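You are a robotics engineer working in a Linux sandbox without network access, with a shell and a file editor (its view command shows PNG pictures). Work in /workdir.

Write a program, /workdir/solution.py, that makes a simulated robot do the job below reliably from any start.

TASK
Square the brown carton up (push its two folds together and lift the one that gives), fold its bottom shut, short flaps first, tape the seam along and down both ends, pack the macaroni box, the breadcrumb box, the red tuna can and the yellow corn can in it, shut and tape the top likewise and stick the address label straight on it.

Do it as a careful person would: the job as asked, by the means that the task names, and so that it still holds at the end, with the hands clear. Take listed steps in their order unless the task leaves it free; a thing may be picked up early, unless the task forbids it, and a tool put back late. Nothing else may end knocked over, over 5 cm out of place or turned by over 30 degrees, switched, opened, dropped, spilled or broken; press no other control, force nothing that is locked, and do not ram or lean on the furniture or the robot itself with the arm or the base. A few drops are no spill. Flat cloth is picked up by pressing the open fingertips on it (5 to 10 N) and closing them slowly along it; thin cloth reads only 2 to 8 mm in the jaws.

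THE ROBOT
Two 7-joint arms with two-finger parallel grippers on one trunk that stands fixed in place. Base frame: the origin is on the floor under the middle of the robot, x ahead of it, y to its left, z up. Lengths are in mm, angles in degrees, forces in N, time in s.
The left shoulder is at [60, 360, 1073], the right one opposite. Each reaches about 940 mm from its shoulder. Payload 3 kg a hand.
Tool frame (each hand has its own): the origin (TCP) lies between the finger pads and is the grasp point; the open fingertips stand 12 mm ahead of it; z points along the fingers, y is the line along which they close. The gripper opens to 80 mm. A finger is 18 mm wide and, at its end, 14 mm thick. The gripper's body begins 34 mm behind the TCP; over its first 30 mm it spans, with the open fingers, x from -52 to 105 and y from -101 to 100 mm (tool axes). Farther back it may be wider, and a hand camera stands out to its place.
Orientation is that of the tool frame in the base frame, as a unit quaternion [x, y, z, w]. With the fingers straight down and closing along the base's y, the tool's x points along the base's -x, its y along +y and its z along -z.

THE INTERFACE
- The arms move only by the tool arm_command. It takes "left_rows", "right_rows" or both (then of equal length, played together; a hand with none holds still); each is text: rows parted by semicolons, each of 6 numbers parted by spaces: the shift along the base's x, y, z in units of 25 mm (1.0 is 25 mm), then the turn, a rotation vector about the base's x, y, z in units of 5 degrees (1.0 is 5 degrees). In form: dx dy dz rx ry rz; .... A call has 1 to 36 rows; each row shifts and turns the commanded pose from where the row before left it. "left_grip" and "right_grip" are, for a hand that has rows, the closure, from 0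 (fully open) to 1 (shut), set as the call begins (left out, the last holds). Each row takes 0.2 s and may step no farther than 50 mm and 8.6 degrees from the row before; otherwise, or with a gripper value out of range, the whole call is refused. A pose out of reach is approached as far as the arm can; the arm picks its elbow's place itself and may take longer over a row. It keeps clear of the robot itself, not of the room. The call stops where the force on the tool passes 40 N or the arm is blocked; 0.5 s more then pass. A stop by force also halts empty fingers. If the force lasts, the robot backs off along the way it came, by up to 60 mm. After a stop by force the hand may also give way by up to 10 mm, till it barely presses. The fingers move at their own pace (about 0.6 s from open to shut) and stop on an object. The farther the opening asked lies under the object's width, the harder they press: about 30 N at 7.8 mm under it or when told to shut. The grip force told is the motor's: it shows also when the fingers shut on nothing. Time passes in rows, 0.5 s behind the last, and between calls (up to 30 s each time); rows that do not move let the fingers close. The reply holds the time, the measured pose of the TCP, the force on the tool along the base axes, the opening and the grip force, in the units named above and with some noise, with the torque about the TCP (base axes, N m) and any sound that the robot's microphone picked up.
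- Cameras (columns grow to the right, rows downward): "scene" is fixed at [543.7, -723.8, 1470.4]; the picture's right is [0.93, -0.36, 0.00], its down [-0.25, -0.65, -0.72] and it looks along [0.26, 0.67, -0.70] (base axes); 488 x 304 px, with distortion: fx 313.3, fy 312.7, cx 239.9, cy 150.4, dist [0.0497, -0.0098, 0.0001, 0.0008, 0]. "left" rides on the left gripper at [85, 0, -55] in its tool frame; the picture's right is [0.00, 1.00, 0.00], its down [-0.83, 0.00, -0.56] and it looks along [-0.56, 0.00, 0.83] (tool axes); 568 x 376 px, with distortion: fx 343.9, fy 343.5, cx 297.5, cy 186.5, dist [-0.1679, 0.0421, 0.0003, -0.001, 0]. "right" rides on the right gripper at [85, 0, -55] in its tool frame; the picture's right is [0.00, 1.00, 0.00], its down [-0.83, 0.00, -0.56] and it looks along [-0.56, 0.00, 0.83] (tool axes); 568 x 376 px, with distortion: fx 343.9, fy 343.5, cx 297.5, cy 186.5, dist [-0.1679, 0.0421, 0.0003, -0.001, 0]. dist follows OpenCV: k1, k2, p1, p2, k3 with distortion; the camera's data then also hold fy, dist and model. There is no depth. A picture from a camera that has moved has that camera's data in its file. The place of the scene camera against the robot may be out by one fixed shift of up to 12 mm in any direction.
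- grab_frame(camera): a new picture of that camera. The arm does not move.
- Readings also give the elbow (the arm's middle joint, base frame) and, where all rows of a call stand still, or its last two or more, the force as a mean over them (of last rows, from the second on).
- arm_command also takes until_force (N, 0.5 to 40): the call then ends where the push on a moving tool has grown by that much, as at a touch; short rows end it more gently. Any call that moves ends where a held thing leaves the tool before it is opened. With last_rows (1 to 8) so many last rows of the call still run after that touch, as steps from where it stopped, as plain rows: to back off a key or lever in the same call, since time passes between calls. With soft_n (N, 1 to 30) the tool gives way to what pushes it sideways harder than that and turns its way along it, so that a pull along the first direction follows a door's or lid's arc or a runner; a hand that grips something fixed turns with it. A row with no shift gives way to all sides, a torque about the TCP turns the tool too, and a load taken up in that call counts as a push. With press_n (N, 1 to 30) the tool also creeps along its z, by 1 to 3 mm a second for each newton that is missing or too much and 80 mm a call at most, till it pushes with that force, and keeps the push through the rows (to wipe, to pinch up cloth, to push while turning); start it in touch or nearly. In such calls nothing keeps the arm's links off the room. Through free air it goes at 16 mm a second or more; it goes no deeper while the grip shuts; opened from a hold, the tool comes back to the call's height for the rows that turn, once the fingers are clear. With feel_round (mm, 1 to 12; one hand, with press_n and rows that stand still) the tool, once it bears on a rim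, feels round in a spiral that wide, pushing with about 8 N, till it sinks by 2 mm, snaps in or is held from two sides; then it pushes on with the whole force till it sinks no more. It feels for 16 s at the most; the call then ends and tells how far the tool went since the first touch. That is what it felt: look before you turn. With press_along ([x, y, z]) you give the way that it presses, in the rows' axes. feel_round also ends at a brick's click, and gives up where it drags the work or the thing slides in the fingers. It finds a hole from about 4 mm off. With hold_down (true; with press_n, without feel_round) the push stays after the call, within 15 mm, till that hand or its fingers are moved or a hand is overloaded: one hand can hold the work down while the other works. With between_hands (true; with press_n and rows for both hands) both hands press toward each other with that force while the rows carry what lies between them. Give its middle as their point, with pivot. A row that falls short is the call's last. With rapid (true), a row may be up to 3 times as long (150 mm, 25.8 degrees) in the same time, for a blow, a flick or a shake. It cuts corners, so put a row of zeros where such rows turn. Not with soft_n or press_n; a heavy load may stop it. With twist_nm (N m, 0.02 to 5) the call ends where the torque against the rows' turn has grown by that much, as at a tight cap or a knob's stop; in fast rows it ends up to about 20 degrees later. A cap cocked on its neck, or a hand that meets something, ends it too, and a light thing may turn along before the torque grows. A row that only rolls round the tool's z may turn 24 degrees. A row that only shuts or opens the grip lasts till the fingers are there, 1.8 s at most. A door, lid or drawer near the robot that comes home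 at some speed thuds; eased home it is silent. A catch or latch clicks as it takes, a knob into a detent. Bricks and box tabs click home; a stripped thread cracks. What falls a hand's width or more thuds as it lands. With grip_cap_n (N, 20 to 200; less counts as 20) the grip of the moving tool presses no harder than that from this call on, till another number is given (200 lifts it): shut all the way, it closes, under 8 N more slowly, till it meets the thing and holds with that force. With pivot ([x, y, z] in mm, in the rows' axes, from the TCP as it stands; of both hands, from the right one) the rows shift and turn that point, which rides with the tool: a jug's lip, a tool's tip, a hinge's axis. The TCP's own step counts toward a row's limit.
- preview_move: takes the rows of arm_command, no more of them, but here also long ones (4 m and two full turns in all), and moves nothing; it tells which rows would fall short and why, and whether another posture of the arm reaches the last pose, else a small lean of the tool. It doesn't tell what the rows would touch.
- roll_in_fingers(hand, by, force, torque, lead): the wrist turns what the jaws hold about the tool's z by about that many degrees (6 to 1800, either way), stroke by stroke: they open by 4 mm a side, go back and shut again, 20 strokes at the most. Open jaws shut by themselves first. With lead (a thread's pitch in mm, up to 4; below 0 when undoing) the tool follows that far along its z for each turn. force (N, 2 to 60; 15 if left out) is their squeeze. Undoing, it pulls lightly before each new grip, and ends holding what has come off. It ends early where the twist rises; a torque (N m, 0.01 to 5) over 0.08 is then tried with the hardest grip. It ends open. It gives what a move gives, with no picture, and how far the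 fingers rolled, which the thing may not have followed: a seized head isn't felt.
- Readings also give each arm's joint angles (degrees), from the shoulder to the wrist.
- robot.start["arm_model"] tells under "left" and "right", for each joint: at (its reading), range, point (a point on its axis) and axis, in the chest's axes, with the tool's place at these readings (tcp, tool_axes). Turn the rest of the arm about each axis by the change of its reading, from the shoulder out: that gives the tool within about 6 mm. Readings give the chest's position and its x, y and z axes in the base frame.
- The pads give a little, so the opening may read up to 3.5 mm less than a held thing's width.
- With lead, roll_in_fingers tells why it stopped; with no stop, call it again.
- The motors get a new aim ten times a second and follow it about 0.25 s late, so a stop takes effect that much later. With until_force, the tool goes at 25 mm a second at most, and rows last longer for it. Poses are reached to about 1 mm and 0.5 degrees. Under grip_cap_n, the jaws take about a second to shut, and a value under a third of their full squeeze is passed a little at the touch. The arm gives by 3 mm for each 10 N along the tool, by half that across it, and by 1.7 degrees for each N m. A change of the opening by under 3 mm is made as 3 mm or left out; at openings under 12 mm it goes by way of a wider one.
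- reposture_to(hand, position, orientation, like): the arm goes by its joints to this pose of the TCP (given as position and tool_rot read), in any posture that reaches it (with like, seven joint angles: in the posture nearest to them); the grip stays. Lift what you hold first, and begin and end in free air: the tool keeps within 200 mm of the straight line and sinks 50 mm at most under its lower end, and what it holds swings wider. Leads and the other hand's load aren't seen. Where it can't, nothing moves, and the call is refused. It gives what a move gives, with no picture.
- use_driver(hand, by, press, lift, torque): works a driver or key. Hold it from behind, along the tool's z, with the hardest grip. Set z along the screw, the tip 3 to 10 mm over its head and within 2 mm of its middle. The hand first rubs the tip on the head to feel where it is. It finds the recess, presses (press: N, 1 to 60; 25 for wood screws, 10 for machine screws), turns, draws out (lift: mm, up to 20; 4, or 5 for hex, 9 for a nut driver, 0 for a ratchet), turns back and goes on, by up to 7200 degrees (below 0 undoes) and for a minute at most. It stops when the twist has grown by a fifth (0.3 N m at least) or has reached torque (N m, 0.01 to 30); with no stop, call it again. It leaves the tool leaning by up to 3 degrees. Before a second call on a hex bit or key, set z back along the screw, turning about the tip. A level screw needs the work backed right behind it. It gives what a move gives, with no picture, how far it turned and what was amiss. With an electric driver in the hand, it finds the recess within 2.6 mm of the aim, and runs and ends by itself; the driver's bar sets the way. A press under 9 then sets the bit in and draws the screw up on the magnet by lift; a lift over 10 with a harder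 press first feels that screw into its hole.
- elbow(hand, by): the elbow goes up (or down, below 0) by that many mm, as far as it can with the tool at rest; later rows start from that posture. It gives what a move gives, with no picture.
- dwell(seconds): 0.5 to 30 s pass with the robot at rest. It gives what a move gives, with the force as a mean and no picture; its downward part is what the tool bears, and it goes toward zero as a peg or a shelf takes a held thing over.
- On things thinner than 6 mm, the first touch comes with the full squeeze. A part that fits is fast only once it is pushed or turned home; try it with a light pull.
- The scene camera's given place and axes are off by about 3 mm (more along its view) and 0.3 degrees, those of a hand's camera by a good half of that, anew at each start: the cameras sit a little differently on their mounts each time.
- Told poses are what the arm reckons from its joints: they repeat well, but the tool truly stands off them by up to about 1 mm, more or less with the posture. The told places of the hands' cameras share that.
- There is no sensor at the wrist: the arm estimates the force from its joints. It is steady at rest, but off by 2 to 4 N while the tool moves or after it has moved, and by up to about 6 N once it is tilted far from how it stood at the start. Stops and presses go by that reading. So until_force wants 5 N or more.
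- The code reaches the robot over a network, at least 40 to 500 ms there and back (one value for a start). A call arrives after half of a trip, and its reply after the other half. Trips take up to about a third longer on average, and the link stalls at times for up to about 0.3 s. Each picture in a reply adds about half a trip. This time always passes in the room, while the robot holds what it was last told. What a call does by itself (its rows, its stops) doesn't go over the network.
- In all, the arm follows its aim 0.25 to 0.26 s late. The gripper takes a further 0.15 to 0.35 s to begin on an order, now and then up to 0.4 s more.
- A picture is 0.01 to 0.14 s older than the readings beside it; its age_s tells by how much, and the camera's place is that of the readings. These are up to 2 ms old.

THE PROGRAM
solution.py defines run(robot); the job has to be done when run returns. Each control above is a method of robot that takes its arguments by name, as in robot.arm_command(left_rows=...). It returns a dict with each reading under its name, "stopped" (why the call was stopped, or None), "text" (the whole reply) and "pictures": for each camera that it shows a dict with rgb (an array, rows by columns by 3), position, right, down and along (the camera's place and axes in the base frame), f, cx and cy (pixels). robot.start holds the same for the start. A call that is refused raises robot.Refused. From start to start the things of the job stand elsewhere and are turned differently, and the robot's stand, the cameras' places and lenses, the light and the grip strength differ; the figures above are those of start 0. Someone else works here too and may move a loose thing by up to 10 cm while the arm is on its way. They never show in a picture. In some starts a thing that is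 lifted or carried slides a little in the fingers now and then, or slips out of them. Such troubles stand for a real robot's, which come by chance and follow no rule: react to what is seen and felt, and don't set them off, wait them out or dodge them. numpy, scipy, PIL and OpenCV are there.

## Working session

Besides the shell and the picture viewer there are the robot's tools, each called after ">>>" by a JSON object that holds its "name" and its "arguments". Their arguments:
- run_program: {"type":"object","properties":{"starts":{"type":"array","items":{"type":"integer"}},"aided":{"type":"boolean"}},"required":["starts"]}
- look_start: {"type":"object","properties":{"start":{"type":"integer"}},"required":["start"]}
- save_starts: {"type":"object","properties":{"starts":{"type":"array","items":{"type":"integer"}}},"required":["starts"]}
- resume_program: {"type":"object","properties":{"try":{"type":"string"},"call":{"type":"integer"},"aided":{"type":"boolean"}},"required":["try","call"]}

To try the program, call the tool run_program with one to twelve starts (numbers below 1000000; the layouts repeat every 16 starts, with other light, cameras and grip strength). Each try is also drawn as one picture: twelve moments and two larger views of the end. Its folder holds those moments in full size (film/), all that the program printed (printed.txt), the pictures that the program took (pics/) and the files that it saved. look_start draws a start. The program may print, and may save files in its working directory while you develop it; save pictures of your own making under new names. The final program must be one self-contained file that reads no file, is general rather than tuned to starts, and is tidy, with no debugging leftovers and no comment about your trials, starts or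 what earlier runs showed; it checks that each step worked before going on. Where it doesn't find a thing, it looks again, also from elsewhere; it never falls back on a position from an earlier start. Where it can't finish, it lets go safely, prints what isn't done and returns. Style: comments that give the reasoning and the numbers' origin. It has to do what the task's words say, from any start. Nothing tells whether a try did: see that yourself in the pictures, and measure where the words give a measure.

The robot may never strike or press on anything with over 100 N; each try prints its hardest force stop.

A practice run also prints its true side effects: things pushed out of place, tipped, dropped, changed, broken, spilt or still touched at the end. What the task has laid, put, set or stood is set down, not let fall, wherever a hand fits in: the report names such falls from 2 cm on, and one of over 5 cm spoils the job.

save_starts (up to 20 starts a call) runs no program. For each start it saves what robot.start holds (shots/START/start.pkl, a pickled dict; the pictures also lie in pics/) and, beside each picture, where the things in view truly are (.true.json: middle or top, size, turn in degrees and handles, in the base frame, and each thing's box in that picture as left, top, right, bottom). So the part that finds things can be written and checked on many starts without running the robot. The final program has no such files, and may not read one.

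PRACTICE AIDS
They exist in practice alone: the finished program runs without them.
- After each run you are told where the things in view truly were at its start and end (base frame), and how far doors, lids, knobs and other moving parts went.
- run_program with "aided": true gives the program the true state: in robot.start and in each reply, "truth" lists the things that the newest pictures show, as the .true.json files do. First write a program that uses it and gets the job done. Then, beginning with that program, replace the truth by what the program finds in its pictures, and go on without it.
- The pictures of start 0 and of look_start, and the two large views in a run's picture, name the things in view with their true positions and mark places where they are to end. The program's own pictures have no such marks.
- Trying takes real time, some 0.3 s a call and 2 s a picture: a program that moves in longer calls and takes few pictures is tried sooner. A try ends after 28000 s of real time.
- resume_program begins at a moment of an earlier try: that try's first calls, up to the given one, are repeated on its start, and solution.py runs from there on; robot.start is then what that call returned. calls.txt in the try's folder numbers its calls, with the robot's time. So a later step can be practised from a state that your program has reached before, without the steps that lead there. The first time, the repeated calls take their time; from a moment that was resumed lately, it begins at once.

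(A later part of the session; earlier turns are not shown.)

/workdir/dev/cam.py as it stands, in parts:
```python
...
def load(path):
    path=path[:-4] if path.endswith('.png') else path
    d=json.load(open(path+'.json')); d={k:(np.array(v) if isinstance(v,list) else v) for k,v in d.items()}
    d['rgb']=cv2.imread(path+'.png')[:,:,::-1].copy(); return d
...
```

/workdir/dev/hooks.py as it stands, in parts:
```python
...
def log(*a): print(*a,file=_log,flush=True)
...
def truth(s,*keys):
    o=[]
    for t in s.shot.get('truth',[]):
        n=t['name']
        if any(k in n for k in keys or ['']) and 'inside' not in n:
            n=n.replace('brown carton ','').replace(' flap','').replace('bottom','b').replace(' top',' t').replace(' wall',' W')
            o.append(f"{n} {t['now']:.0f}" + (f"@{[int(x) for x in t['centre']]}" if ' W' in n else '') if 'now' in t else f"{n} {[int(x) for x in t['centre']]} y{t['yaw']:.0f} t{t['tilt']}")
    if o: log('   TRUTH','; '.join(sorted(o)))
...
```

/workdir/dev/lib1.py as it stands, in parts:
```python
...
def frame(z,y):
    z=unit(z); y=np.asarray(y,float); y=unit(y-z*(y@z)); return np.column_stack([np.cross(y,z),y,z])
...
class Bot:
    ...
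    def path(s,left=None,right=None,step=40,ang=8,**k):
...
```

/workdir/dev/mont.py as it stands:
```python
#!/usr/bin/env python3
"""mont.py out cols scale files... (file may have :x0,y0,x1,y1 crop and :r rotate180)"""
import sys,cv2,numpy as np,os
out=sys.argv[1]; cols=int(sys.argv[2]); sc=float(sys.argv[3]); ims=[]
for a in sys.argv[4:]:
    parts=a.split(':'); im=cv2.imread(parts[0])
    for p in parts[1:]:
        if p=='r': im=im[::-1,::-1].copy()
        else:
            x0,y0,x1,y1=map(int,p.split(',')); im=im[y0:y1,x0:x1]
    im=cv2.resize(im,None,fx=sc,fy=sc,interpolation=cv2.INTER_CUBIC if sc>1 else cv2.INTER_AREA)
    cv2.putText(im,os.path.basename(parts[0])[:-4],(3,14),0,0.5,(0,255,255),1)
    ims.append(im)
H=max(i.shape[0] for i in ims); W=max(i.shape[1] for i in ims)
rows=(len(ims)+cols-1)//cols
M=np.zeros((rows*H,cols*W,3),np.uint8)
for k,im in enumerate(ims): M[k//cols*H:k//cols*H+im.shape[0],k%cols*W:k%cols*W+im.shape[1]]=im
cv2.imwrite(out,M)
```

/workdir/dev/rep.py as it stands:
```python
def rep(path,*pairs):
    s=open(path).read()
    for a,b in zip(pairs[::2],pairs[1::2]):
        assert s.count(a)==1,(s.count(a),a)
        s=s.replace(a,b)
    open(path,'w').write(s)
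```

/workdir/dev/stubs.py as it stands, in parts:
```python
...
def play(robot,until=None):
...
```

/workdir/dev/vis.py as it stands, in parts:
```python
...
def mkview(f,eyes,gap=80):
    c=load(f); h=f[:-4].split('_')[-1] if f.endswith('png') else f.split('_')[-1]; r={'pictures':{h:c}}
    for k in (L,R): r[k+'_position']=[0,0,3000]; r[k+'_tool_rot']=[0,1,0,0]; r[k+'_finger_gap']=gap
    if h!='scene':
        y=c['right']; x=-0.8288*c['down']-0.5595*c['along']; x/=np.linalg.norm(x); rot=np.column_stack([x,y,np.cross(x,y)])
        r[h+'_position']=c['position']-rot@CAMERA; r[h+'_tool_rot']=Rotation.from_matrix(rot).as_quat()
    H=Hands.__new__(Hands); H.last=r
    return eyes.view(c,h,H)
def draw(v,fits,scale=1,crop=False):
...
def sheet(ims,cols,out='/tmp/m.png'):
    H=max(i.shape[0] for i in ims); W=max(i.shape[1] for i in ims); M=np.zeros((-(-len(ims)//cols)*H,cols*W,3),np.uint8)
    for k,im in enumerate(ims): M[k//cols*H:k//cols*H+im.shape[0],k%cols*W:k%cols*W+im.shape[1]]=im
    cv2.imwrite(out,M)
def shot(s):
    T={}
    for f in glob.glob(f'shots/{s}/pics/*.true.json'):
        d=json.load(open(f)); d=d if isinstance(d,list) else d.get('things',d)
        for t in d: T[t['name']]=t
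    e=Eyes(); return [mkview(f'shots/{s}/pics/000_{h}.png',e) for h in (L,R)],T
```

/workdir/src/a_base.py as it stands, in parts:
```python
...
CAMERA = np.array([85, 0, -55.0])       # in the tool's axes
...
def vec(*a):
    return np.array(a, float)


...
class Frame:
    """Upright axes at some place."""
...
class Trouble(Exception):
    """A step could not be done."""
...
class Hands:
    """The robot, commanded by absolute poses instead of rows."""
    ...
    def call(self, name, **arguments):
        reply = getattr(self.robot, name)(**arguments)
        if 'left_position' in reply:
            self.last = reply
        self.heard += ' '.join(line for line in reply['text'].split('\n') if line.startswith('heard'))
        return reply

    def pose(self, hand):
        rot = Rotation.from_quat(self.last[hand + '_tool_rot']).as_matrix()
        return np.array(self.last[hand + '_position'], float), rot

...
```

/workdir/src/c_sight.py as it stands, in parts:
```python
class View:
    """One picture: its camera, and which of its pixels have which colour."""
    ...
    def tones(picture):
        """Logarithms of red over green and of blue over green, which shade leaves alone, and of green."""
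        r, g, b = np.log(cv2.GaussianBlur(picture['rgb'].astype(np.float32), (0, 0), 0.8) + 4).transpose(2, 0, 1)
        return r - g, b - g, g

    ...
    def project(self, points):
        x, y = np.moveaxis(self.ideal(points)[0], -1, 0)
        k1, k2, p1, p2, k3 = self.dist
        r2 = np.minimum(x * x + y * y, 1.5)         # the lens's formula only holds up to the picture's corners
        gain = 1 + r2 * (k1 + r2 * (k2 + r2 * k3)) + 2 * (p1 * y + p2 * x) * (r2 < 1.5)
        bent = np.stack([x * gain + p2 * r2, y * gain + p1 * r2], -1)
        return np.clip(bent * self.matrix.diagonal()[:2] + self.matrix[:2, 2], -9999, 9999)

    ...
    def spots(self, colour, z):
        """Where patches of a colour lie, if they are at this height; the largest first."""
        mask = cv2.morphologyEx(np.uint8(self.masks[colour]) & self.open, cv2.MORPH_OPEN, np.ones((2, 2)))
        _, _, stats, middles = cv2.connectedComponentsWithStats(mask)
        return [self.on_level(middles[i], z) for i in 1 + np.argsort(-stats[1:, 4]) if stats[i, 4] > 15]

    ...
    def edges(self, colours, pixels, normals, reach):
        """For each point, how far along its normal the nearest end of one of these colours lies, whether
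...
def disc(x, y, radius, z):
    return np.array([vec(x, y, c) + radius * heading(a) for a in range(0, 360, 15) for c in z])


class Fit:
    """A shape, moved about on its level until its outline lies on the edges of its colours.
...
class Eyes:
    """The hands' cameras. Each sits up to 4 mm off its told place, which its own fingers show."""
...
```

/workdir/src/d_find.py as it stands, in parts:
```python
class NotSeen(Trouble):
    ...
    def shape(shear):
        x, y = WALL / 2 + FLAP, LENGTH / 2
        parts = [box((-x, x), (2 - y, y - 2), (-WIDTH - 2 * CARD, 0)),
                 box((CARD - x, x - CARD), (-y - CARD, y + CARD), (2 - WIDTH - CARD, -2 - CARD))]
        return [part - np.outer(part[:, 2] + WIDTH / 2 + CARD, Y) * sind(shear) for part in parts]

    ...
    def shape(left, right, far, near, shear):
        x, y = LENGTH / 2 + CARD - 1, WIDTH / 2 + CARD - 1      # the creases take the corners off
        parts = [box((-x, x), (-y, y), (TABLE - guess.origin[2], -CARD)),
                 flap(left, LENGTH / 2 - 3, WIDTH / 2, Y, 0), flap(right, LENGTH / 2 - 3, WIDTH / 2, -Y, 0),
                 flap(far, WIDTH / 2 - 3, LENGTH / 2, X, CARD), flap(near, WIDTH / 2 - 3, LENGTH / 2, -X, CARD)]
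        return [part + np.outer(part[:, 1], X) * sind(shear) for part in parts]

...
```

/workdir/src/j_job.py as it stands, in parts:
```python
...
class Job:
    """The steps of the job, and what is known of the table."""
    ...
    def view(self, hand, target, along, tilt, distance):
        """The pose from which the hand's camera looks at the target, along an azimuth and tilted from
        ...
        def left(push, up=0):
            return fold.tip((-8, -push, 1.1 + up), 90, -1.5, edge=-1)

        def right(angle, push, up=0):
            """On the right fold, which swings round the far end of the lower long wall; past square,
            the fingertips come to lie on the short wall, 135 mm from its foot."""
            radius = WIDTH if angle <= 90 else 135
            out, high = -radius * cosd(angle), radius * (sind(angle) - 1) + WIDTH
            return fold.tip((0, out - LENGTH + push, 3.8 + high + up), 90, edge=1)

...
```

View /tmp/m.png

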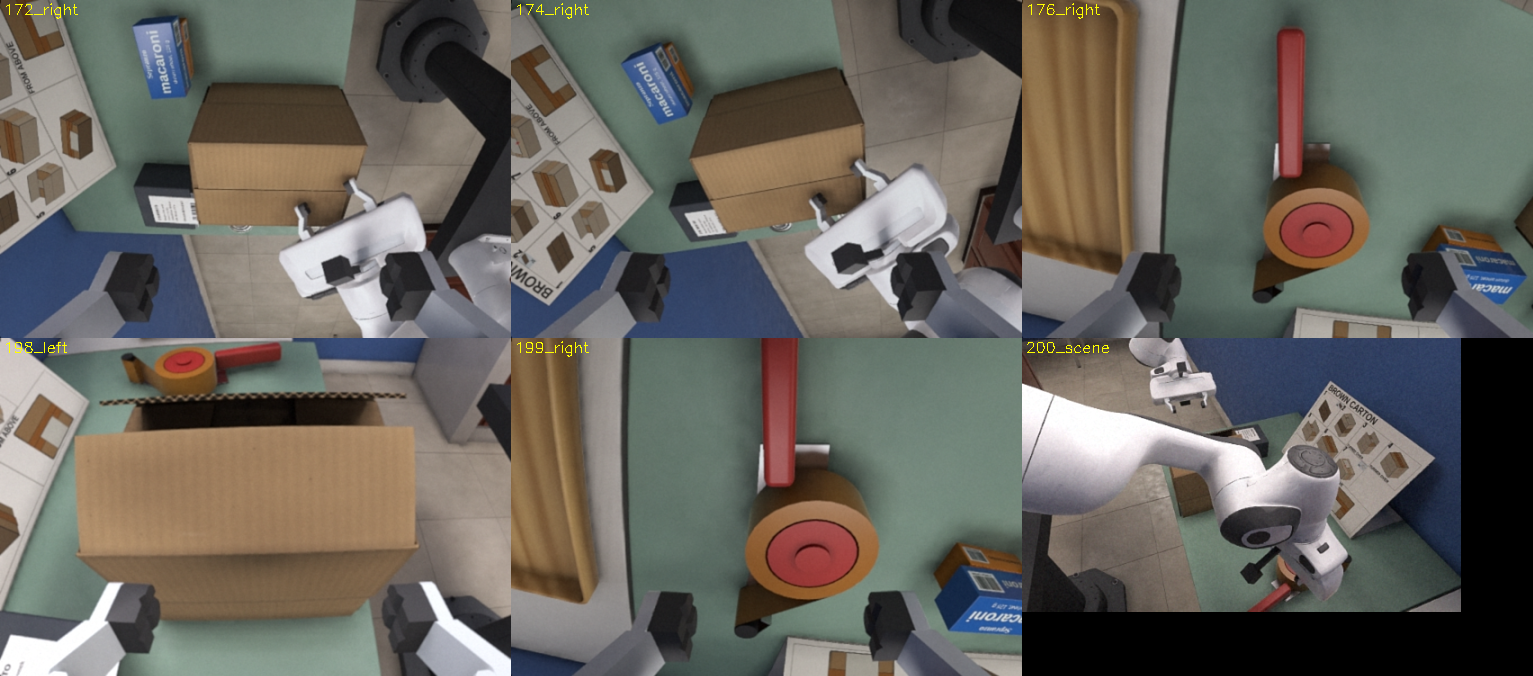

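```bash
cd /workdir && python3 -c "
from PIL import Image
im=Image.open('runs/039_start0/film/10_348s.png'); print(im.size)"; grep -n "" runs/039_start0/calls.txt | sed -n '178,197p' | cut -c1-140
```

```text
(640, 400)
```

View /workdir/runs/039_start0/film/10_348s.png

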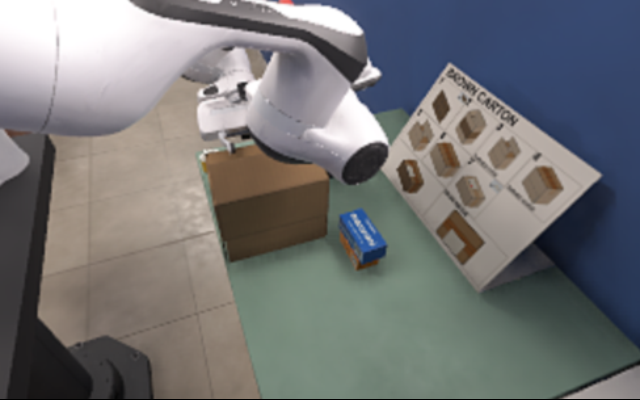

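```bash
cd /workdir && cat > dev/h3.py <<'E'
_mv=Hands.move
def mv(s,hand,*poses,**k):
    import sys
    _mv(s,hand,*poses,**k)
    if sys._getframe(1).f_code.co_name=='roll':
        c=JOB[0].carton
        for cam in (R,L): s.call('grab_frame',camera=cam)
        s.call('grab_frame',camera=R)
        q,rq=s.pose(hand); log('      roller',(q+rq@vec(-188,-34,0)-c.origin)@c.rot)
        for t in s.shot['truth']:
            if 'gun' in t['name']: log('    GUN',t,(vec(*t['centre'])-q)@rq,(vec(*t['handles'][0])-q)@rq)
        s.call('grab_frame',camera=L); truth(s,'carton')
        N.append(1)
        if len(N)==3: raise Trouble('enough')
Hands.move=mv
JOB=[]; N=[]
_i=Job.__init__
def ini(s,r): _i(s,r); JOB.append(s)
Job.__init__=ini
def run(robot):
    job=play(robot,6)
E
dev/b h3.py 39 s6 2>&1; ls -d runs/039*; sed -i 's#d=glob.glob(.*\[0\]; ck#d=glob.glob("/workdir/runs/%03d_start%s"%(int(sys.argv[2].split("_")[0]),(sys.argv[2].split("_")+["*"])[1]))[0]; ck#' dev/b; dev/b h3.py 39_0 s6
```

```text
039_start2 MARK s6 call 132 real 450
runs/039_start0
runs/039_start15
runs/039_start2
runs/039_start4
runs/039_start7
runs/039_start8
039_start0 MARK s6 call 138 real 458
```

>>> {"name": "resume_program", "arguments": {"try": "039_start0", "call": 138, "aided": true}}

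```text
start 0: the program ran to its end; ended at 346 s after 29 calls; force stops 0; side effects: kit carton back bottom is still touched; kit carton front bottom is still touched; kit tape gun is still touched; picture: runs/040_start0/film.png
truly, at the start (base frame, mm): brown carton middle [718.0, -132.0, 752.0], turned -92.0 degrees; macaroni box middle [911.0, -155.0, 770.0], turned 178.0 degrees; brown carton inside top [673.0, -130.0, 828.0], turned -92.0 degrees; breadcrumb box middle [900.0, -293.0, 767.0], turned -114.0 degrees; red tuna can middle [740.0, 150.0, 769.0], turned 91.0 degrees; yellow corn can middle [752.0, 65.0, 771.0], turned -135.0 degrees; address label middle [853.0, 62.0, 825.0], turned -94.0 degrees; brown carton left bottom flap middle [634.0, -93.0, 758.0], turned to 0.0 degrees (shut 90.0, open 0.0); brown carton back bottom flap middle [623.0, -278.0, 761.0], turned to 0.0 degrees (shut 90.0, open 0.0); brown carton front bottom flap middle [629.0, -128.0, 752.0], turned to 0.0 degrees (shut 90.0, open 0.0); brown carton right bottom flap middle [625.0, -313.0, 754.0], turned to -0.0 degrees (shut 90.0, open 0.0); brown carton left wall middle [719.0, -97.0, 758.0], turned to 2.0 degrees (shut 90.0, open 0.0); brown carton back wall middle [711.0, -282.0, 761.0], turned to 178.0 degrees (shut 90.0, open 0.0); brown carton right wall middle [710.0, -317.0, 754.0], turned to 2.0 degrees (shut 90.0, open 0.0); label feeder middle [879.0, 61.0, 787.0], turned -94.0 degrees; brown carton left top flap middle [804.0, -100.0, 758.0], turned to 0.0 degrees (shut 90.0, open 0.0)
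truly, at the end (base frame, mm): brown carton middle [666.0, -172.0, 876.0], turned -1.0 degrees; macaroni box middle [829.0, -238.0, 804.0], turned -88.0 degrees; brown carton inside top [667.0, -95.0, 921.0], turned -1.0 degrees; breadcrumb box middle [826.0, -238.0, 767.0], turned -90.0 degrees; red tuna can middle [740.0, 150.0, 769.0], turned 91.0 degrees; yellow corn can middle [584.0, 152.0, 771.0], turned 135.0 degrees; brown carton left bottom flap middle [597.0, -95.0, 923.0], turned to 90.0 degrees (shut 90.0, open 0.0); red tape gun middle [768.0, -92.0, 1089.0], turned 29.0 degrees; brown carton left wall middle [559.0, -92.0, 876.0], turned to 87.4 degrees (shut 90.0, open 0.0); brown carton front bottom flap middle [666.0, -134.0, 927.0], turned to 90.3 degrees (shut 90.0, open 0.0); brown carton back bottom flap middle [675.0, -57.0, 927.0], turned to 90.3 degrees (shut 90.0, open 0.0); brown carton back wall middle [675.0, -18.0, 876.0], turned to 92.6 degrees (shut 90.0, open 0.0); brown carton right bottom flap middle [744.0, -95.0, 923.0], turned to 90.0 degrees (shut 90.0, open 0.0); brown carton left top flap middle [558.0, -92.0, 791.0], turned to -0.6 degrees (shut 90.0, open 0.0); brown carton front top flap middle [666.0, -171.0, 788.0], turned to 1.1 degrees (shut 90.0, open 0.0); brown carton right wall middle [782.0, -97.0, 876.0], turned to 87.4 degrees (shut 90.0, open 0.0)
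truly, parts that move: brown carton left bottom flap turns from 90 (shut) to 0 (open) degrees: 0 at the start, 0 to 126.9 on the way, 90 at the end; brown carton back bottom flap turns from 90 (shut) to 0 (open) degrees: 0 at the start, -62.9 to 90.3 on the way, 90.3 at the end; brown carton front bottom flap turns from 90 (shut) to 0 (open) degrees: 0 at the start, -63.1 to 90.3 on the way, 90.3 at the end; brown carton right bottom flap turns from 90 (shut) to 0 (open) degrees: -0 at the start, -1 to 126.6 on the way, 90 at the end; brown carton left wall turns from 90 (shut) to 0 (open) degrees: 2 at the start, 2 to 135 on the way, 87.4 at the end; brown carton back wall turns from 90 (shut) to 0 (open) degrees: 178 at the start, 45 to 178 on the way, 92.6 at the end; brown carton right wall turns from 90 (shut) to 0 (open) degrees: 2 at the start, 2 to 135 on the way, 87.4 at the end; brown carton left top flap turns from 90 (shut) to 0 (open) degrees: 0 at the start, -0.6 to 0 on the way, -0.6 at the end
FAILED tape the bottom enough
```

```bash
cd /workdir && grep -E "GUN|roller|tape:" runs/040_start0/log.txt | cut -c1-330 | tail -12; ls runs/040_start0/pics/*png | tr '\n' ' '; python3 dev/mont.py /tmp/m.png 3 0.9 $(ls runs/040_start0/pics/*png | tail -11 | sed -n '1,2p;5,6p;8,9p')
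```

```text
#148 t332 r tape:1230 e1.6/0.5 730.3 -496.4 927.6 F 0.1 0.5 -5.3 T -0.26 0.35 0.01 g21.8 q -8 32 -3 93 2 54 -27 
#149 t336 r tape:1231 e0.8/0.4 822.5 -98.7 1158.1 F 0.3 -4.5 -4.3 T 0.00 0.44 0.15 g21.8 q -6 48 20 61 78 77 61 
#150 t338 r tape:1232 e1.0/0.2 833.2 -98.9 1070.9 F 1.2 -5.0 -6.2 T 0.21 0.52 0.17 g21.8 q -5 56 20 58 77 77 62 
      roller [139.4   0.1 -46. ]
    GUN {'name': 'red tape gun', 'centre': [854.0, -95.0, 1026.0], 'size': [307.0, 125.0, 58.0], 'yaw': 56.0, 'tilt': 96, 'foot_top_z': [866.0, 1185.0], 'handles': [[830.0, -103.0, 1117.0]]} [-46.2  17.7   4.3] [46.2 -0.  -4.2]
#155 t340 r tape:1234 e2.2/1.5 808.3 -99.2 1070.5 F 5.9 -3.4 -3.8 T 0.08 -0.52 0.02 g22.1 q -8 50 21 70 79 76 56 
      roller [119.8  -0.6 -46.9]
    GUN {'name': 'red tape gun', 'centre': [831.0, -95.0, 1027.0], 'size': [307.0, 125.0, 58.0], 'yaw': 39.0, 'tilt': 96, 'foot_top_z': [865.0, 1188.0], 'handles': [[803.0, -103.0, 1117.0]]} [-45.4  18.4   4.8] [46.8 -0.8 -3.9]
#160 t346 r tape:1235 e3.3/0.5 743.5 -96.6 1131.8 F 2.0 -4.3 3.2 T 0.06 0.36 0.25 g21.8 q -11 32 21 89 84 76 49 
      roller [68.8  0.8 13.8]
    GUN {'name': 'red tape gun', 'centre': [768.0, -92.0, 1089.0], 'size': [307.0, 125.0, 58.0], 'yaw': 29.0, 'tilt': 96, 'foot_top_z': [925.0, 1253.0], 'handles': [[736.0, -101.0, 1178.0]]} [-46.3  16.9   5.2] [46.8  0.4 -4.5]
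    hands.move(R, *(roller(*stage) for stage in stages), **options)
runs/040_start0/pics/173_right.png runs/040_start0/pics/175_right.png runs/040_start0/pics/177_right.png runs/040_start0/pics/185_right.png runs/040_start0/pics/186_left.png runs/040_start0/pics/187_right.png runs/040_start0/pics/188_left.png runs/040_start0/pics/190_right.png runs/040_start0/pics/191_left.png runs/040_start0/pics/192_right.png runs/040_start0/pics/193_left.png runs/040_start0/pics/195_right.png runs/040_start0/pics/196_left.png runs/040_start0/pics/197_right.png runs/040_start0/pics/198_left.png runs/040_start0/pics/199_left.png runs/040_start0/pics/200_right.png runs/040_start0/pics/201_scene.png 
```

View /tmp/m.png

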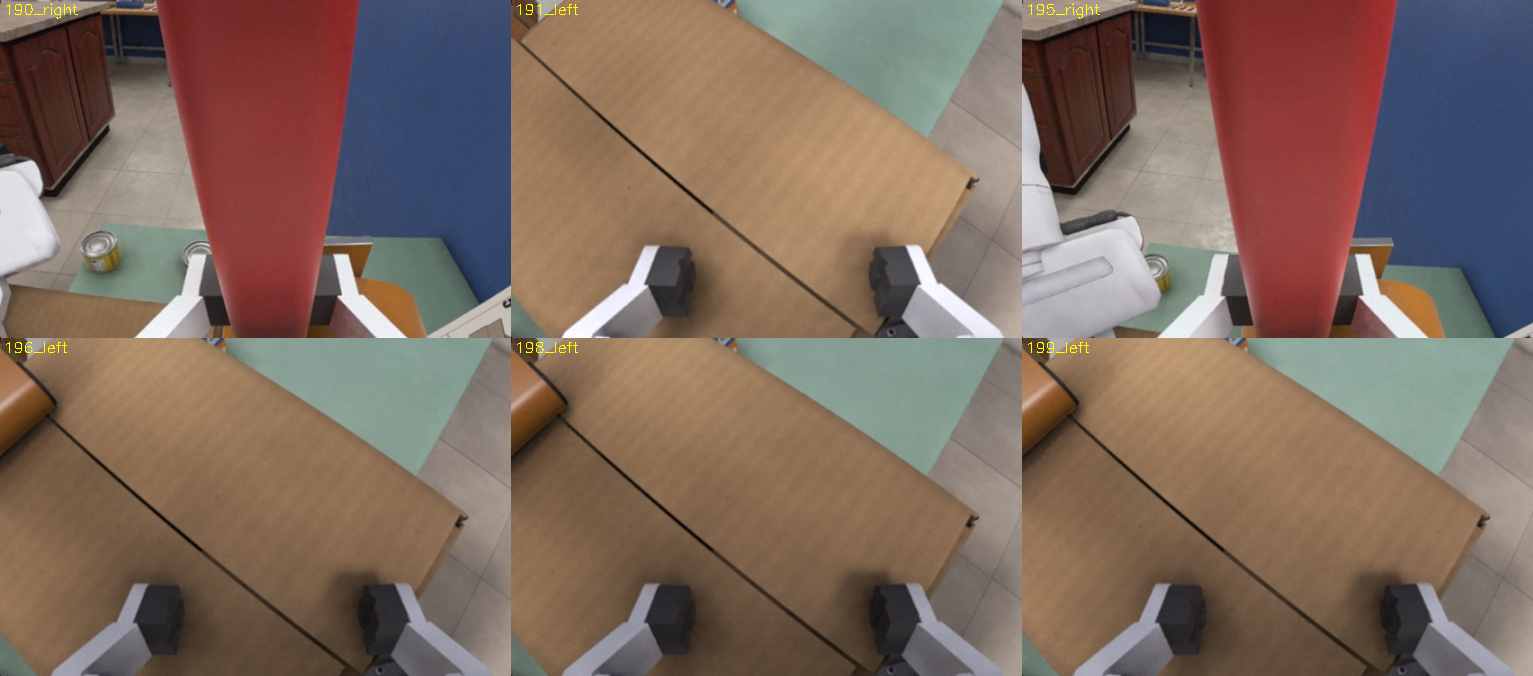

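```bash
cd /workdir && cat dev/vis.py | head -50; grep -h -A1 "pic right" runs/03[1568]_start*/log.txt | grep -o "red tape gun[^;]*" | sort | uniq -c; ls runs/03[1568]*/pics/*right.png | wc -l; python3 - <<'E'
import glob,numpy as np
from PIL import Image
for f in sorted(glob.glob('/workdir/runs/0[234]*/pics/*right.png')):
    a=np.array(Image.open(f).convert('RGB')).astype(float)[20:150,250:330].mean((0,1))
    if a[0]>1.7*a[1] and a[2]>0.7*a[1]: print(f[14:],a.round())
E
```

```text
import sys,glob,json,pickle,os,time
os.chdir('/workdir'); sys.path.insert(0,'dev')
exec(''.join(open(f).read()+'\n' for f in sorted(glob.glob('src/[a-y]*.py'))))
from cam import load
np.set_printoptions(precision=1,suppress=True,linewidth=200)
def mkview(f,eyes,gap=80):
    c=load(f); h=f[:-4].split('_')[-1] if f.endswith('png') else f.split('_')[-1]; r={'pictures':{h:c}}
    for k in (L,R): r[k+'_position']=[0,0,3000]; r[k+'_tool_rot']=[0,1,0,0]; r[k+'_finger_gap']=gap
    if h!='scene':
        y=c['right']; x=-0.8288*c['down']-0.5595*c['along']; x/=np.linalg.norm(x); rot=np.column_stack([x,y,np.cross(x,y)])
        r[h+'_position']=c['position']-rot@CAMERA; r[h+'_tool_rot']=Rotation.from_matrix(rot).as_quat()
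    H=Hands.__new__(Hands); H.last=r
    return eyes.view(c,h,H)
def draw(v,fits,scale=1,crop=False):
    im=np.ascontiguousarray(np.uint8(v.rgb[:,:,::-1])); im[v.open==0]=im[v.open==0]//2+[60,0,60]
    im=cv2.resize(im,None,fx=scale,fy=scale,interpolation=cv2.INTER_CUBIC); allp=[]
    for f in fits:
        w,p,n=v.silhouette(f.parts(f.values))
        if not len(p): continue
        e,ok,fl=v.edges(f.colours,p,n,2); allp.append(p)
        for q,o in zip(p,ok): cv2.circle(im,tuple(int(t) for t in (q+0.5)*scale),1,(255,255,0) if o else (0,0,255),-1)
    return im
def sheet(ims,cols,out='/tmp/m.png'):
    H=max(i.shape[0] for i in ims); W=max(i.shape[1] for i in ims); M=np.zeros((-(-len(ims)//cols)*H,cols*W,3),np.uint8)
    for k,im in enumerate(ims): M[k//cols*H:k//cols*H+im.shape[0],k%cols*W:k%cols*W+im.shape[1]]=im
    cv2.imwrite(out,M)
def shot(s):
    T={}
    for f in glob.glob(f'shots/{s}/pics/*.true.json'):
        d=json.load(open(f)); d=d if isinstance(d,list) else d.get('things',d)
        for t in d: T[t['name']]=t
    e=Eyes(); return [mkview(f'shots/{s}/pics/000_{h}.png',e) for h in (L,R)],T
      4 red tape gun [786, -653, 779] y8 t0
      4 red tape gun [787, -652, 779] y8 t0
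      1 red tape gun [847, -167, 1116] y4 t90
      1 red tape gun [861, -167, 1043] y5 t91
      1 red tape gun [864, -171, 1043] y4 t90
74
020_start11/pics/159_right.png [129.  46.  41.]
022_start11/pics/162_right.png [139.  50.  45.]
023_start11/pics/166_right.png [142.  51.  46.]
036_start12/pics/199_right.png [174.  62.  59.]
036_start12/pics/359_right.png [181.  65.  62.]
038_start12/pics/360_right.png [146.  51.  48.]
040_start0/pics/185_right.png [135.  53.  51.]
040_start0/pics/187_right.png [123.  47.  45.]
040_start0/pics/190_right.png [130.  50.  47.]
040_start0/pics/192_right.png [127.  49.  46.]
040_start0/pics/195_right.png [139.  53.  50.]
040_start0/pics/197_right.png [149.  57.  55.]
040_start0/pics/200_right.png [146.  56.  53.]
```

```bash
cd /workdir && cat > dev/i1.py <<'E'
exec(open('/workdir/dev/vis.py').read())
def see_handle(view, pose):
    rows = np.arange(10, 230, 10)
    red = view.masks['red'][rows]
    middle = red.shape[1] // 2
    ends = [middle + side * np.argmin(red[:, middle::side], 1) for side in (-1, 1)]
    rays = []
    for side, columns in zip((-1, 1), ends):
        pixels, normals = np.column_stack([columns, rows]).astype(float), np.tile([side, 0.], (len(rows), 1))
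        edge, found, _ = view.edges(['red'], pixels, normals, 4)
        ideal = cv2.undistortPoints((pixels + edge[:, None] * normals)[None], view.matrix, view.dist)[:, 0]
        rays.append(np.column_stack([ideal, np.ones(len(rows))]) @ view.axes @ pose[1])
    rays=[r/np.hypot(r[:,0],r[:,2])[:,None] for r in rays]
    t=21/(rays[1]-rays[0])[:,1]
    p=CAMERA+(rays[0]+rays[1])/2*t[:,None]
    b,a=np.polyfit(p[:,0],p[:,2],1); d,c=np.polyfit(p[:,0],p[:,1],1)
    return np.degrees(np.arctan(b)),a,np.std(p[:,2]-a-b*p[:,0]),np.degrees(d),c,p[[0,-1],0]
ims=[]
for f in '020_start11/pics/159 022_start11/pics/162 023_start11/pics/166 036_start12/pics/199 036_start12/pics/359 038_start12/pics/360 040_start0/pics/185 040_start0/pics/190 040_start0/pics/195'.split():
    e=Eyes(); d,n=f.rsplit('/',1)
    for g in sorted(glob.glob('runs/'+d+'/*right.png')):
        if g<'runs/'+f: last=g; mkview(g,e) if '036' in g or '038' in g or '040' in g and g<'runs/040_start0/pics/180' else None
    if not e.tints: mkview(last,e)
    c=load('runs/'+f+'_right.png'); v=mkview('runs/'+f+'_right.png',e,22)
    y=c['right']; x=-0.8288*c['down']-0.5595*c['along']; x/=np.linalg.norm(x); rot=np.column_stack([x,y,np.cross(x,y)])
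    print(f,*['%s'%np.round(x,2) for x in see_handle(v,(c['position']-rot@CAMERA,rot))],(v.position-c['position'])@rot)
    ims.append(np.uint8(v.rgb[:,:,::-1]))
sheet([ims[i] for i in (1,4,6)],3)
E
python3 dev/i1.py
```

```text
Traceback (most recent call last):
  File "/workdir/dev/i1.py", line 23, in <module>
    if not e.tints: mkview(last,e)
                           ^^^^
NameError: name 'last' is not defined. Did you mean: 'list'?
```

View /tmp/m.png

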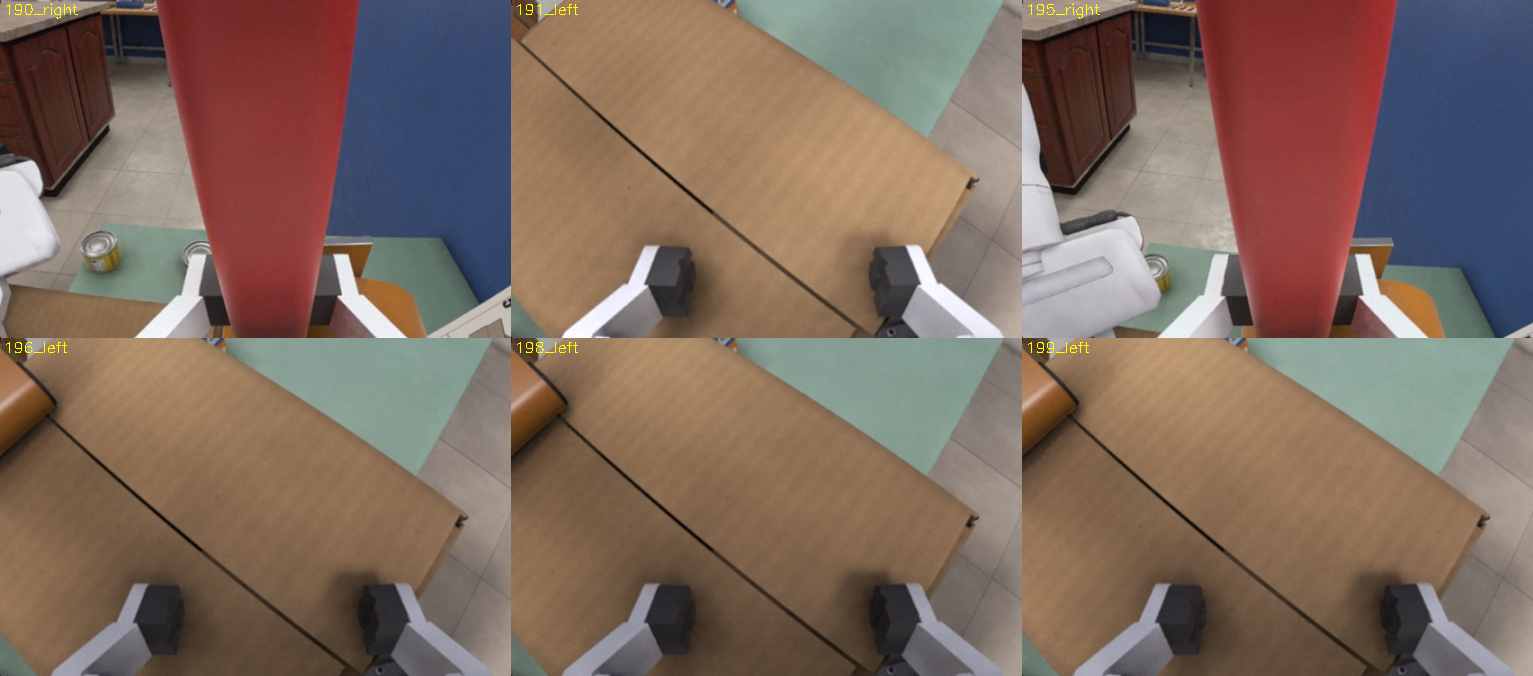

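```bash
cd /workdir && python3 - <<'E'
import sys; sys.path.insert(0,'dev')
from rep import rep
rep('dev/i1.py',"""    for g in sorted(glob.glob('runs/'+d+'/*right.png')):
        if g<'runs/'+f: last=g; mkview(g,e) if '036' in g or '038' in g or '040' in g and g<'runs/040_start0/pics/180' else None
    if not e.tints: mkview(last,e)
""","""    mkview('shots/%s/pics/000_right.png'%d.split('start')[1].split('/')[0],e)
""")
E
python3 dev/i1.py
```

```text
020_start11/pics/159 -0.43 -17.17 0.05 -0.08 -0.95 [81.5 54.1] [-2.7  1.   3.8]
022_start11/pics/162 -0.31 -16.4 0.06 -0.23 -0.92 [81.4 53.3] [-2.7  1.   3.8]
023_start11/pics/166 -0.17 -16.56 0.08 -0.46 -0.92 [81.4 53.3] [-2.7  1.   3.8]
036_start12/pics/199 -0.93 -9.78 0.09 -0.06 -1.24 [80.8 48.2] [ 0.5  1.5 -2. ]
036_start12/pics/359 -1.52 -9.41 0.12 -0.11 -1.2 [80.9 48.4] [ 0.5  1.5 -2. ]
038_start12/pics/360 -0.83 -11.3 0.1 -0.08 -1.25 [80.9 49.4] [ 0.5  1.5 -2. ]
040_start0/pics/185 -6.15 -11.91 0.05 -0.02 0.88 [81.8 54.2] [ 2.1 -0.7 -0.6]
040_start0/pics/190 -6.65 -11.28 0.12 -1.42 0.91 [81.9 54.1] [ 2.1 -0.7 -0.6]
040_start0/pics/195 -6.11 -11.69 0.05 -0.13 0.85 [81.8 53.9] [ 2.1 -0.7 -0.6]
```

View /tmp/m.png

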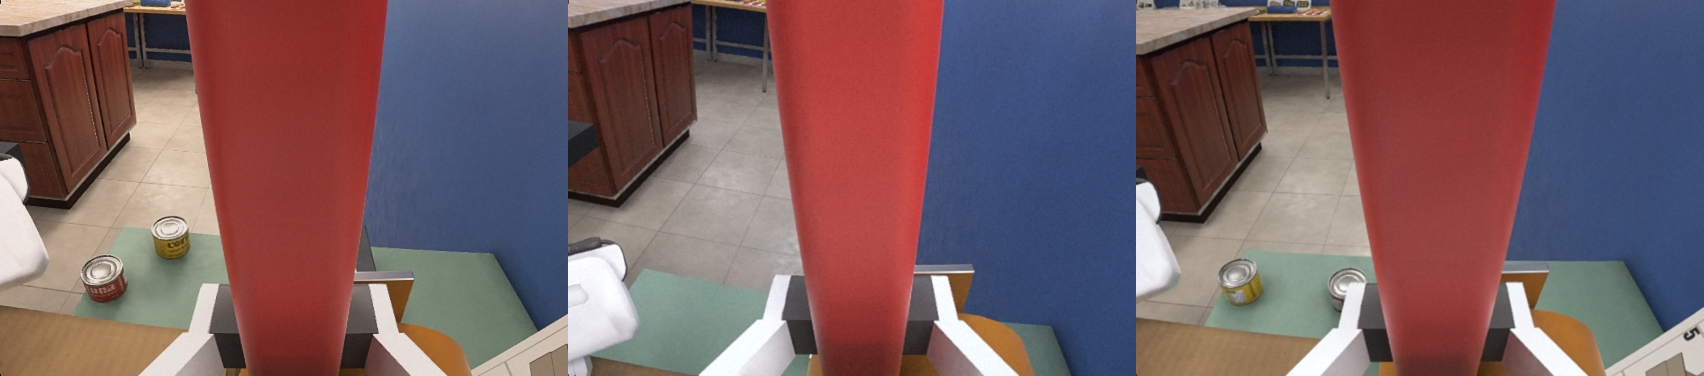

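```bash
cd /workdir && ls runs/039_start4/pics/*png | head -4; ls runs/039_start7/pics/*png | tail -12 | head -4; cat > dev/i2.py <<'E'
exec(open('/workdir/dev/vis.py').read())
ims=[]
e=Eyes(); fs=sorted(glob.glob('runs/039_start4/pics/*left.png')); v=mkview(fs[0],e); print(e.tints)
ims+=[np.uint8(v.rgb[:,:,::-1]),np.dstack([v.masks['white']*255]*3)]
px=v.project(np.array([[830,-55,825.],[880,-85,825],[810,-25,825],[700,0,750]])).astype(int); r,b,l=View.tones({'rgb':v.rgb}); t=e.tints[L]
for x,y in px: print(r[y,x]-t[0]-.14,b[y,x]-t[1]-.09,l[y,x]-t[2],v.rgb[y,x])
e=Eyes(); fs=sorted(glob.glob('runs/039_start7/pics/*left.png')); mkview(fs[0],e); 
for f in fs[-5:-3]:
    v=mkview(f,e); fit=Fit([v],lambda:[disc(0,0,27.5,(0,38))],['metal'],Frame((650,-27,750)))
    print(f,fit.frame.origin,fit.edged,fit.filled); ims+=[draw(v,[fit]),np.dstack([np.uint8(v.masks['metal'])*255]*3)]
sheet([cv2.resize(i,None,fx=.85,fy=.85) for i in (ims[0],ims[2],ims[4],ims[1],ims[3],ims[5])],3)
E
python3 dev/i2.py
```

```text
runs/039_start4/pics/000_left.png
runs/039_start4/pics/000_right.png
runs/039_start4/pics/000_scene.png
runs/039_start4/pics/002_left.png
runs/039_start7/pics/296_right.png
runs/039_start7/pics/298_left.png
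runs/039_start7/pics/306_left.png
runs/039_start7/pics/308_left.png
{'left': [np.float32(-0.019590855), np.float32(0.019701004), np.float32(5.1439767)]}
-0.4779669 0.38443437 -0.5701313 [ 63.  93. 155.]
-0.4644314 0.39191595 -0.5759535 [ 65.  92. 156.]
-0.4659506 0.38587633 -0.5808935 [ 64.  92. 154.]
-0.44374192 0.35394588 -0.6608138 [ 61.  85. 137.]
runs/039_start7/pics/306_left.png [650. -27. 750.] 0.0 0.0
runs/039_start7/pics/308_left.png [650.5 -26.9 750. ] 1.0 1.0
```

View /tmp/m.png

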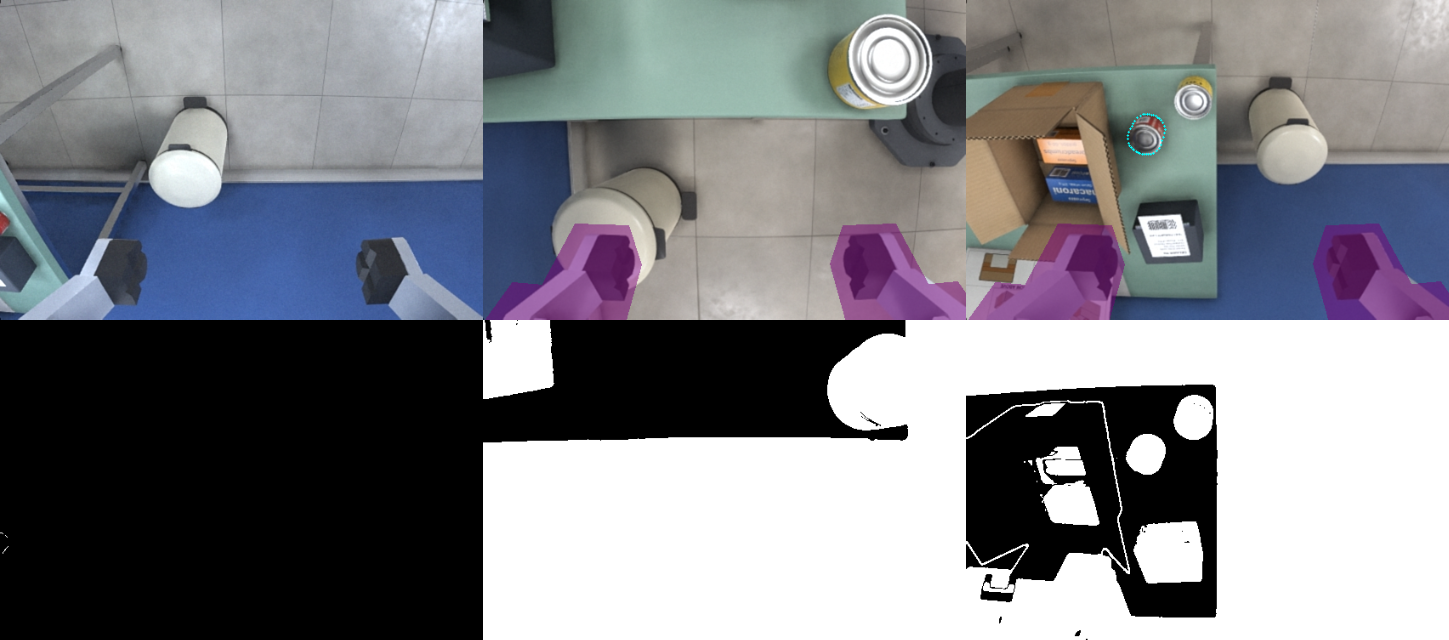

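```bash
cd /workdir && grep -E "SEE goods (tuna|corn)|set_down:885|pick:875|STEP" runs/039_start7/log.txt | cut -c1-110 | head -24; cat > dev/i2.py <<'E'
exec(open('/workdir/dev/vis.py').read())
ims=[]
e=Eyes(); fs=sorted(glob.glob('runs/039_start4/pics/*left.png')); v=mkview(fs[1],e); print(e.tints)
ims+=[np.uint8(v.rgb[:,:,::-1]),np.dstack([v.masks['white']*255]*3)]
px=v.project(np.array([[830,-55,825.],[880,-85,825],[810,-25,825],[700,0,750]])).astype(int); r,b,l=View.tones({'rgb':v.rgb}); t=e.tints[L]
for x,y in px: print(r[y,x]-t[0]-.14,b[y,x]-t[1]-.09,l[y,x]-t[2],v.rgb[y,x])
e=Eyes(); fs=sorted(glob.glob('runs/039_start7/pics/*left.png')); mkview(fs[1],e); 
v=mkview(fs[-4],e); ims+=[np.dstack([np.uint8(v.masks['red'])*255]*3)]; print(v.spots('red',769))
sheet([cv2.resize(i,None,fx=.85,fy=.85) for i in ims],3)
E
python3 dev/i2.py
```

```text
STEP 0 make room for the carton
SEE goods tuna [ 633.4 -107.1  750. ] y29.4  q1.00/1.00/100 ERR [-0.6 -0.1  0. ] 0.0
SEE goods corn [666.6  36.1 750. ] y17.5  q0.96/0.96/50 ERR [-1.4 -0.9  0. ] 0.0
SEE goods corn [667.8  36.8 750. ] y34.3  q1.00/1.00/88 ERR [-0.2 -0.2  0. ] 0.0
#9 t15 l pick:875 e1.3/0.4 667.5 37.5 871.0 F 2.2 -0.3 -3.4 T 0.04 0.35 0.03 g54.8 q 16 38 13 93 -11 49 -55 
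#12 t19 l set_down:885 e0.8/0.2 585.3 55.4 783.6 F 2.6 1.3 0.5 T -0.37 0.28 0.28 g54.8 q 17 37 12 112 -14 31 -
SEE goods tuna [ 633.6 -106.9  750. ] y25.5  q1.00/1.00/100 ERR [-0.4  0.1  0. ] 0.0
SEE goods corn [584.8  53.9 750. ] y0.4  q1.00/1.00/54 ERR [-0.2 -1.1  0. ] 0.0
SEE goods tuna [ 633.3 -106.1  750. ] y38.6  q1.00/1.00/86 ERR [-0.7  0.9  0. ] 0.0
#23 t36 l pick:875 e0.6/0.4 633.5 -106.2 870.6 F 1.1 0.7 -3.2 T -0.09 0.15 -0.12 g54.6 q 25 49 18 76 -16 57 -4
#26 t41 l set_down:885 e0.5/0.3 674.9 55.8 782.5 F 1.1 0.1 0.2 T -0.08 0.18 0.22 g54.6 q 16 47 11 92 -12 41 -2
SEE goods tuna [673.1  54.3 750. ] y-0.1  q1.00/1.00/34 ERR [-1.9 -0.7  0. ] 0.0
SEE goods corn [584.9  53.6 750. ] y-0.5  q1.00/1.00/54 ERR [-0.1 -1.4  0. ] 0.0
SEE goods tuna [673.6  54.7 750. ] y-1.8  q0.97/1.00/34 ERR [-1.4 -0.3  0. ] 0.0
SEE goods corn [585.5  53.7 750. ] y2.5  q1.00/1.00/54 ERR [ 0.5 -1.3  0. ] 0.0
#46 t75 r pick:875 e1.1/0.2 889.6 -380.2 860.9 F 1.2 0.0 1.2 T 0.08 0.01 0.00 g49.9 q -11 57 14 69 -28 31 -166
#49 t81 r set_down:885 e0.9/0.2 827.8 -337.3 780.2 F -1.0 -0.2 -0.1 T 0.11 -0.24 0.12 g49.9 q 9 72 -4 45 -19 7
SEE goods tuna [673.2  54.7 750. ] y-2.2  q0.90/0.93/40 ERR [-1.8 -0.3  0. ] 0.0
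SEE goods corn [585.   53.8 750. ] y-1.3  q1.00/1.00/54 ERR [-0.  -1.2  0. ] 0.0
#74 t130 r pick:875 e1.8/0.3 847.8 -192.2 869.2 F 0.0 1.1 -2.4 T -0.06 -0.02 -0.07 g54.1 q 30 68 -39 50 40 67 
#77 t134 r set_down:885 e0.9/0.2 827.0 -342.1 816.2 F -0.1 0.4 -0.9 T -0.15 -0.14 0.01 g54.1 q 28 64 -41 69 45
SEE goods tuna [673.4  54.4 750. ] y20.4  q1.00/1.00/34 ERR [-1.6 -0.6  0. ] 0.0
SEE goods corn [585.4  53.6 750. ] y7.5  q1.00/1.00/54 ERR [ 0.4 -1.4  0. ] 0.0
STEP 1 square the carton up
{'left': [np.float32(-0.22473454), np.float32(0.0059523582), np.float32(5.4383526)]}
0.085522756 -0.09622702 0.11695957 [255. 255. 255.]
0.0862609 -0.09419045 0.112298965 [254. 253. 254.]
0.0835291 -0.0952619 0.11646557 [254. 255. 255.]
-0.15348758 -0.09403691 0.0032587051 [178. 229. 227.]
[array([631.4,  -9.3, 769. ])]
```

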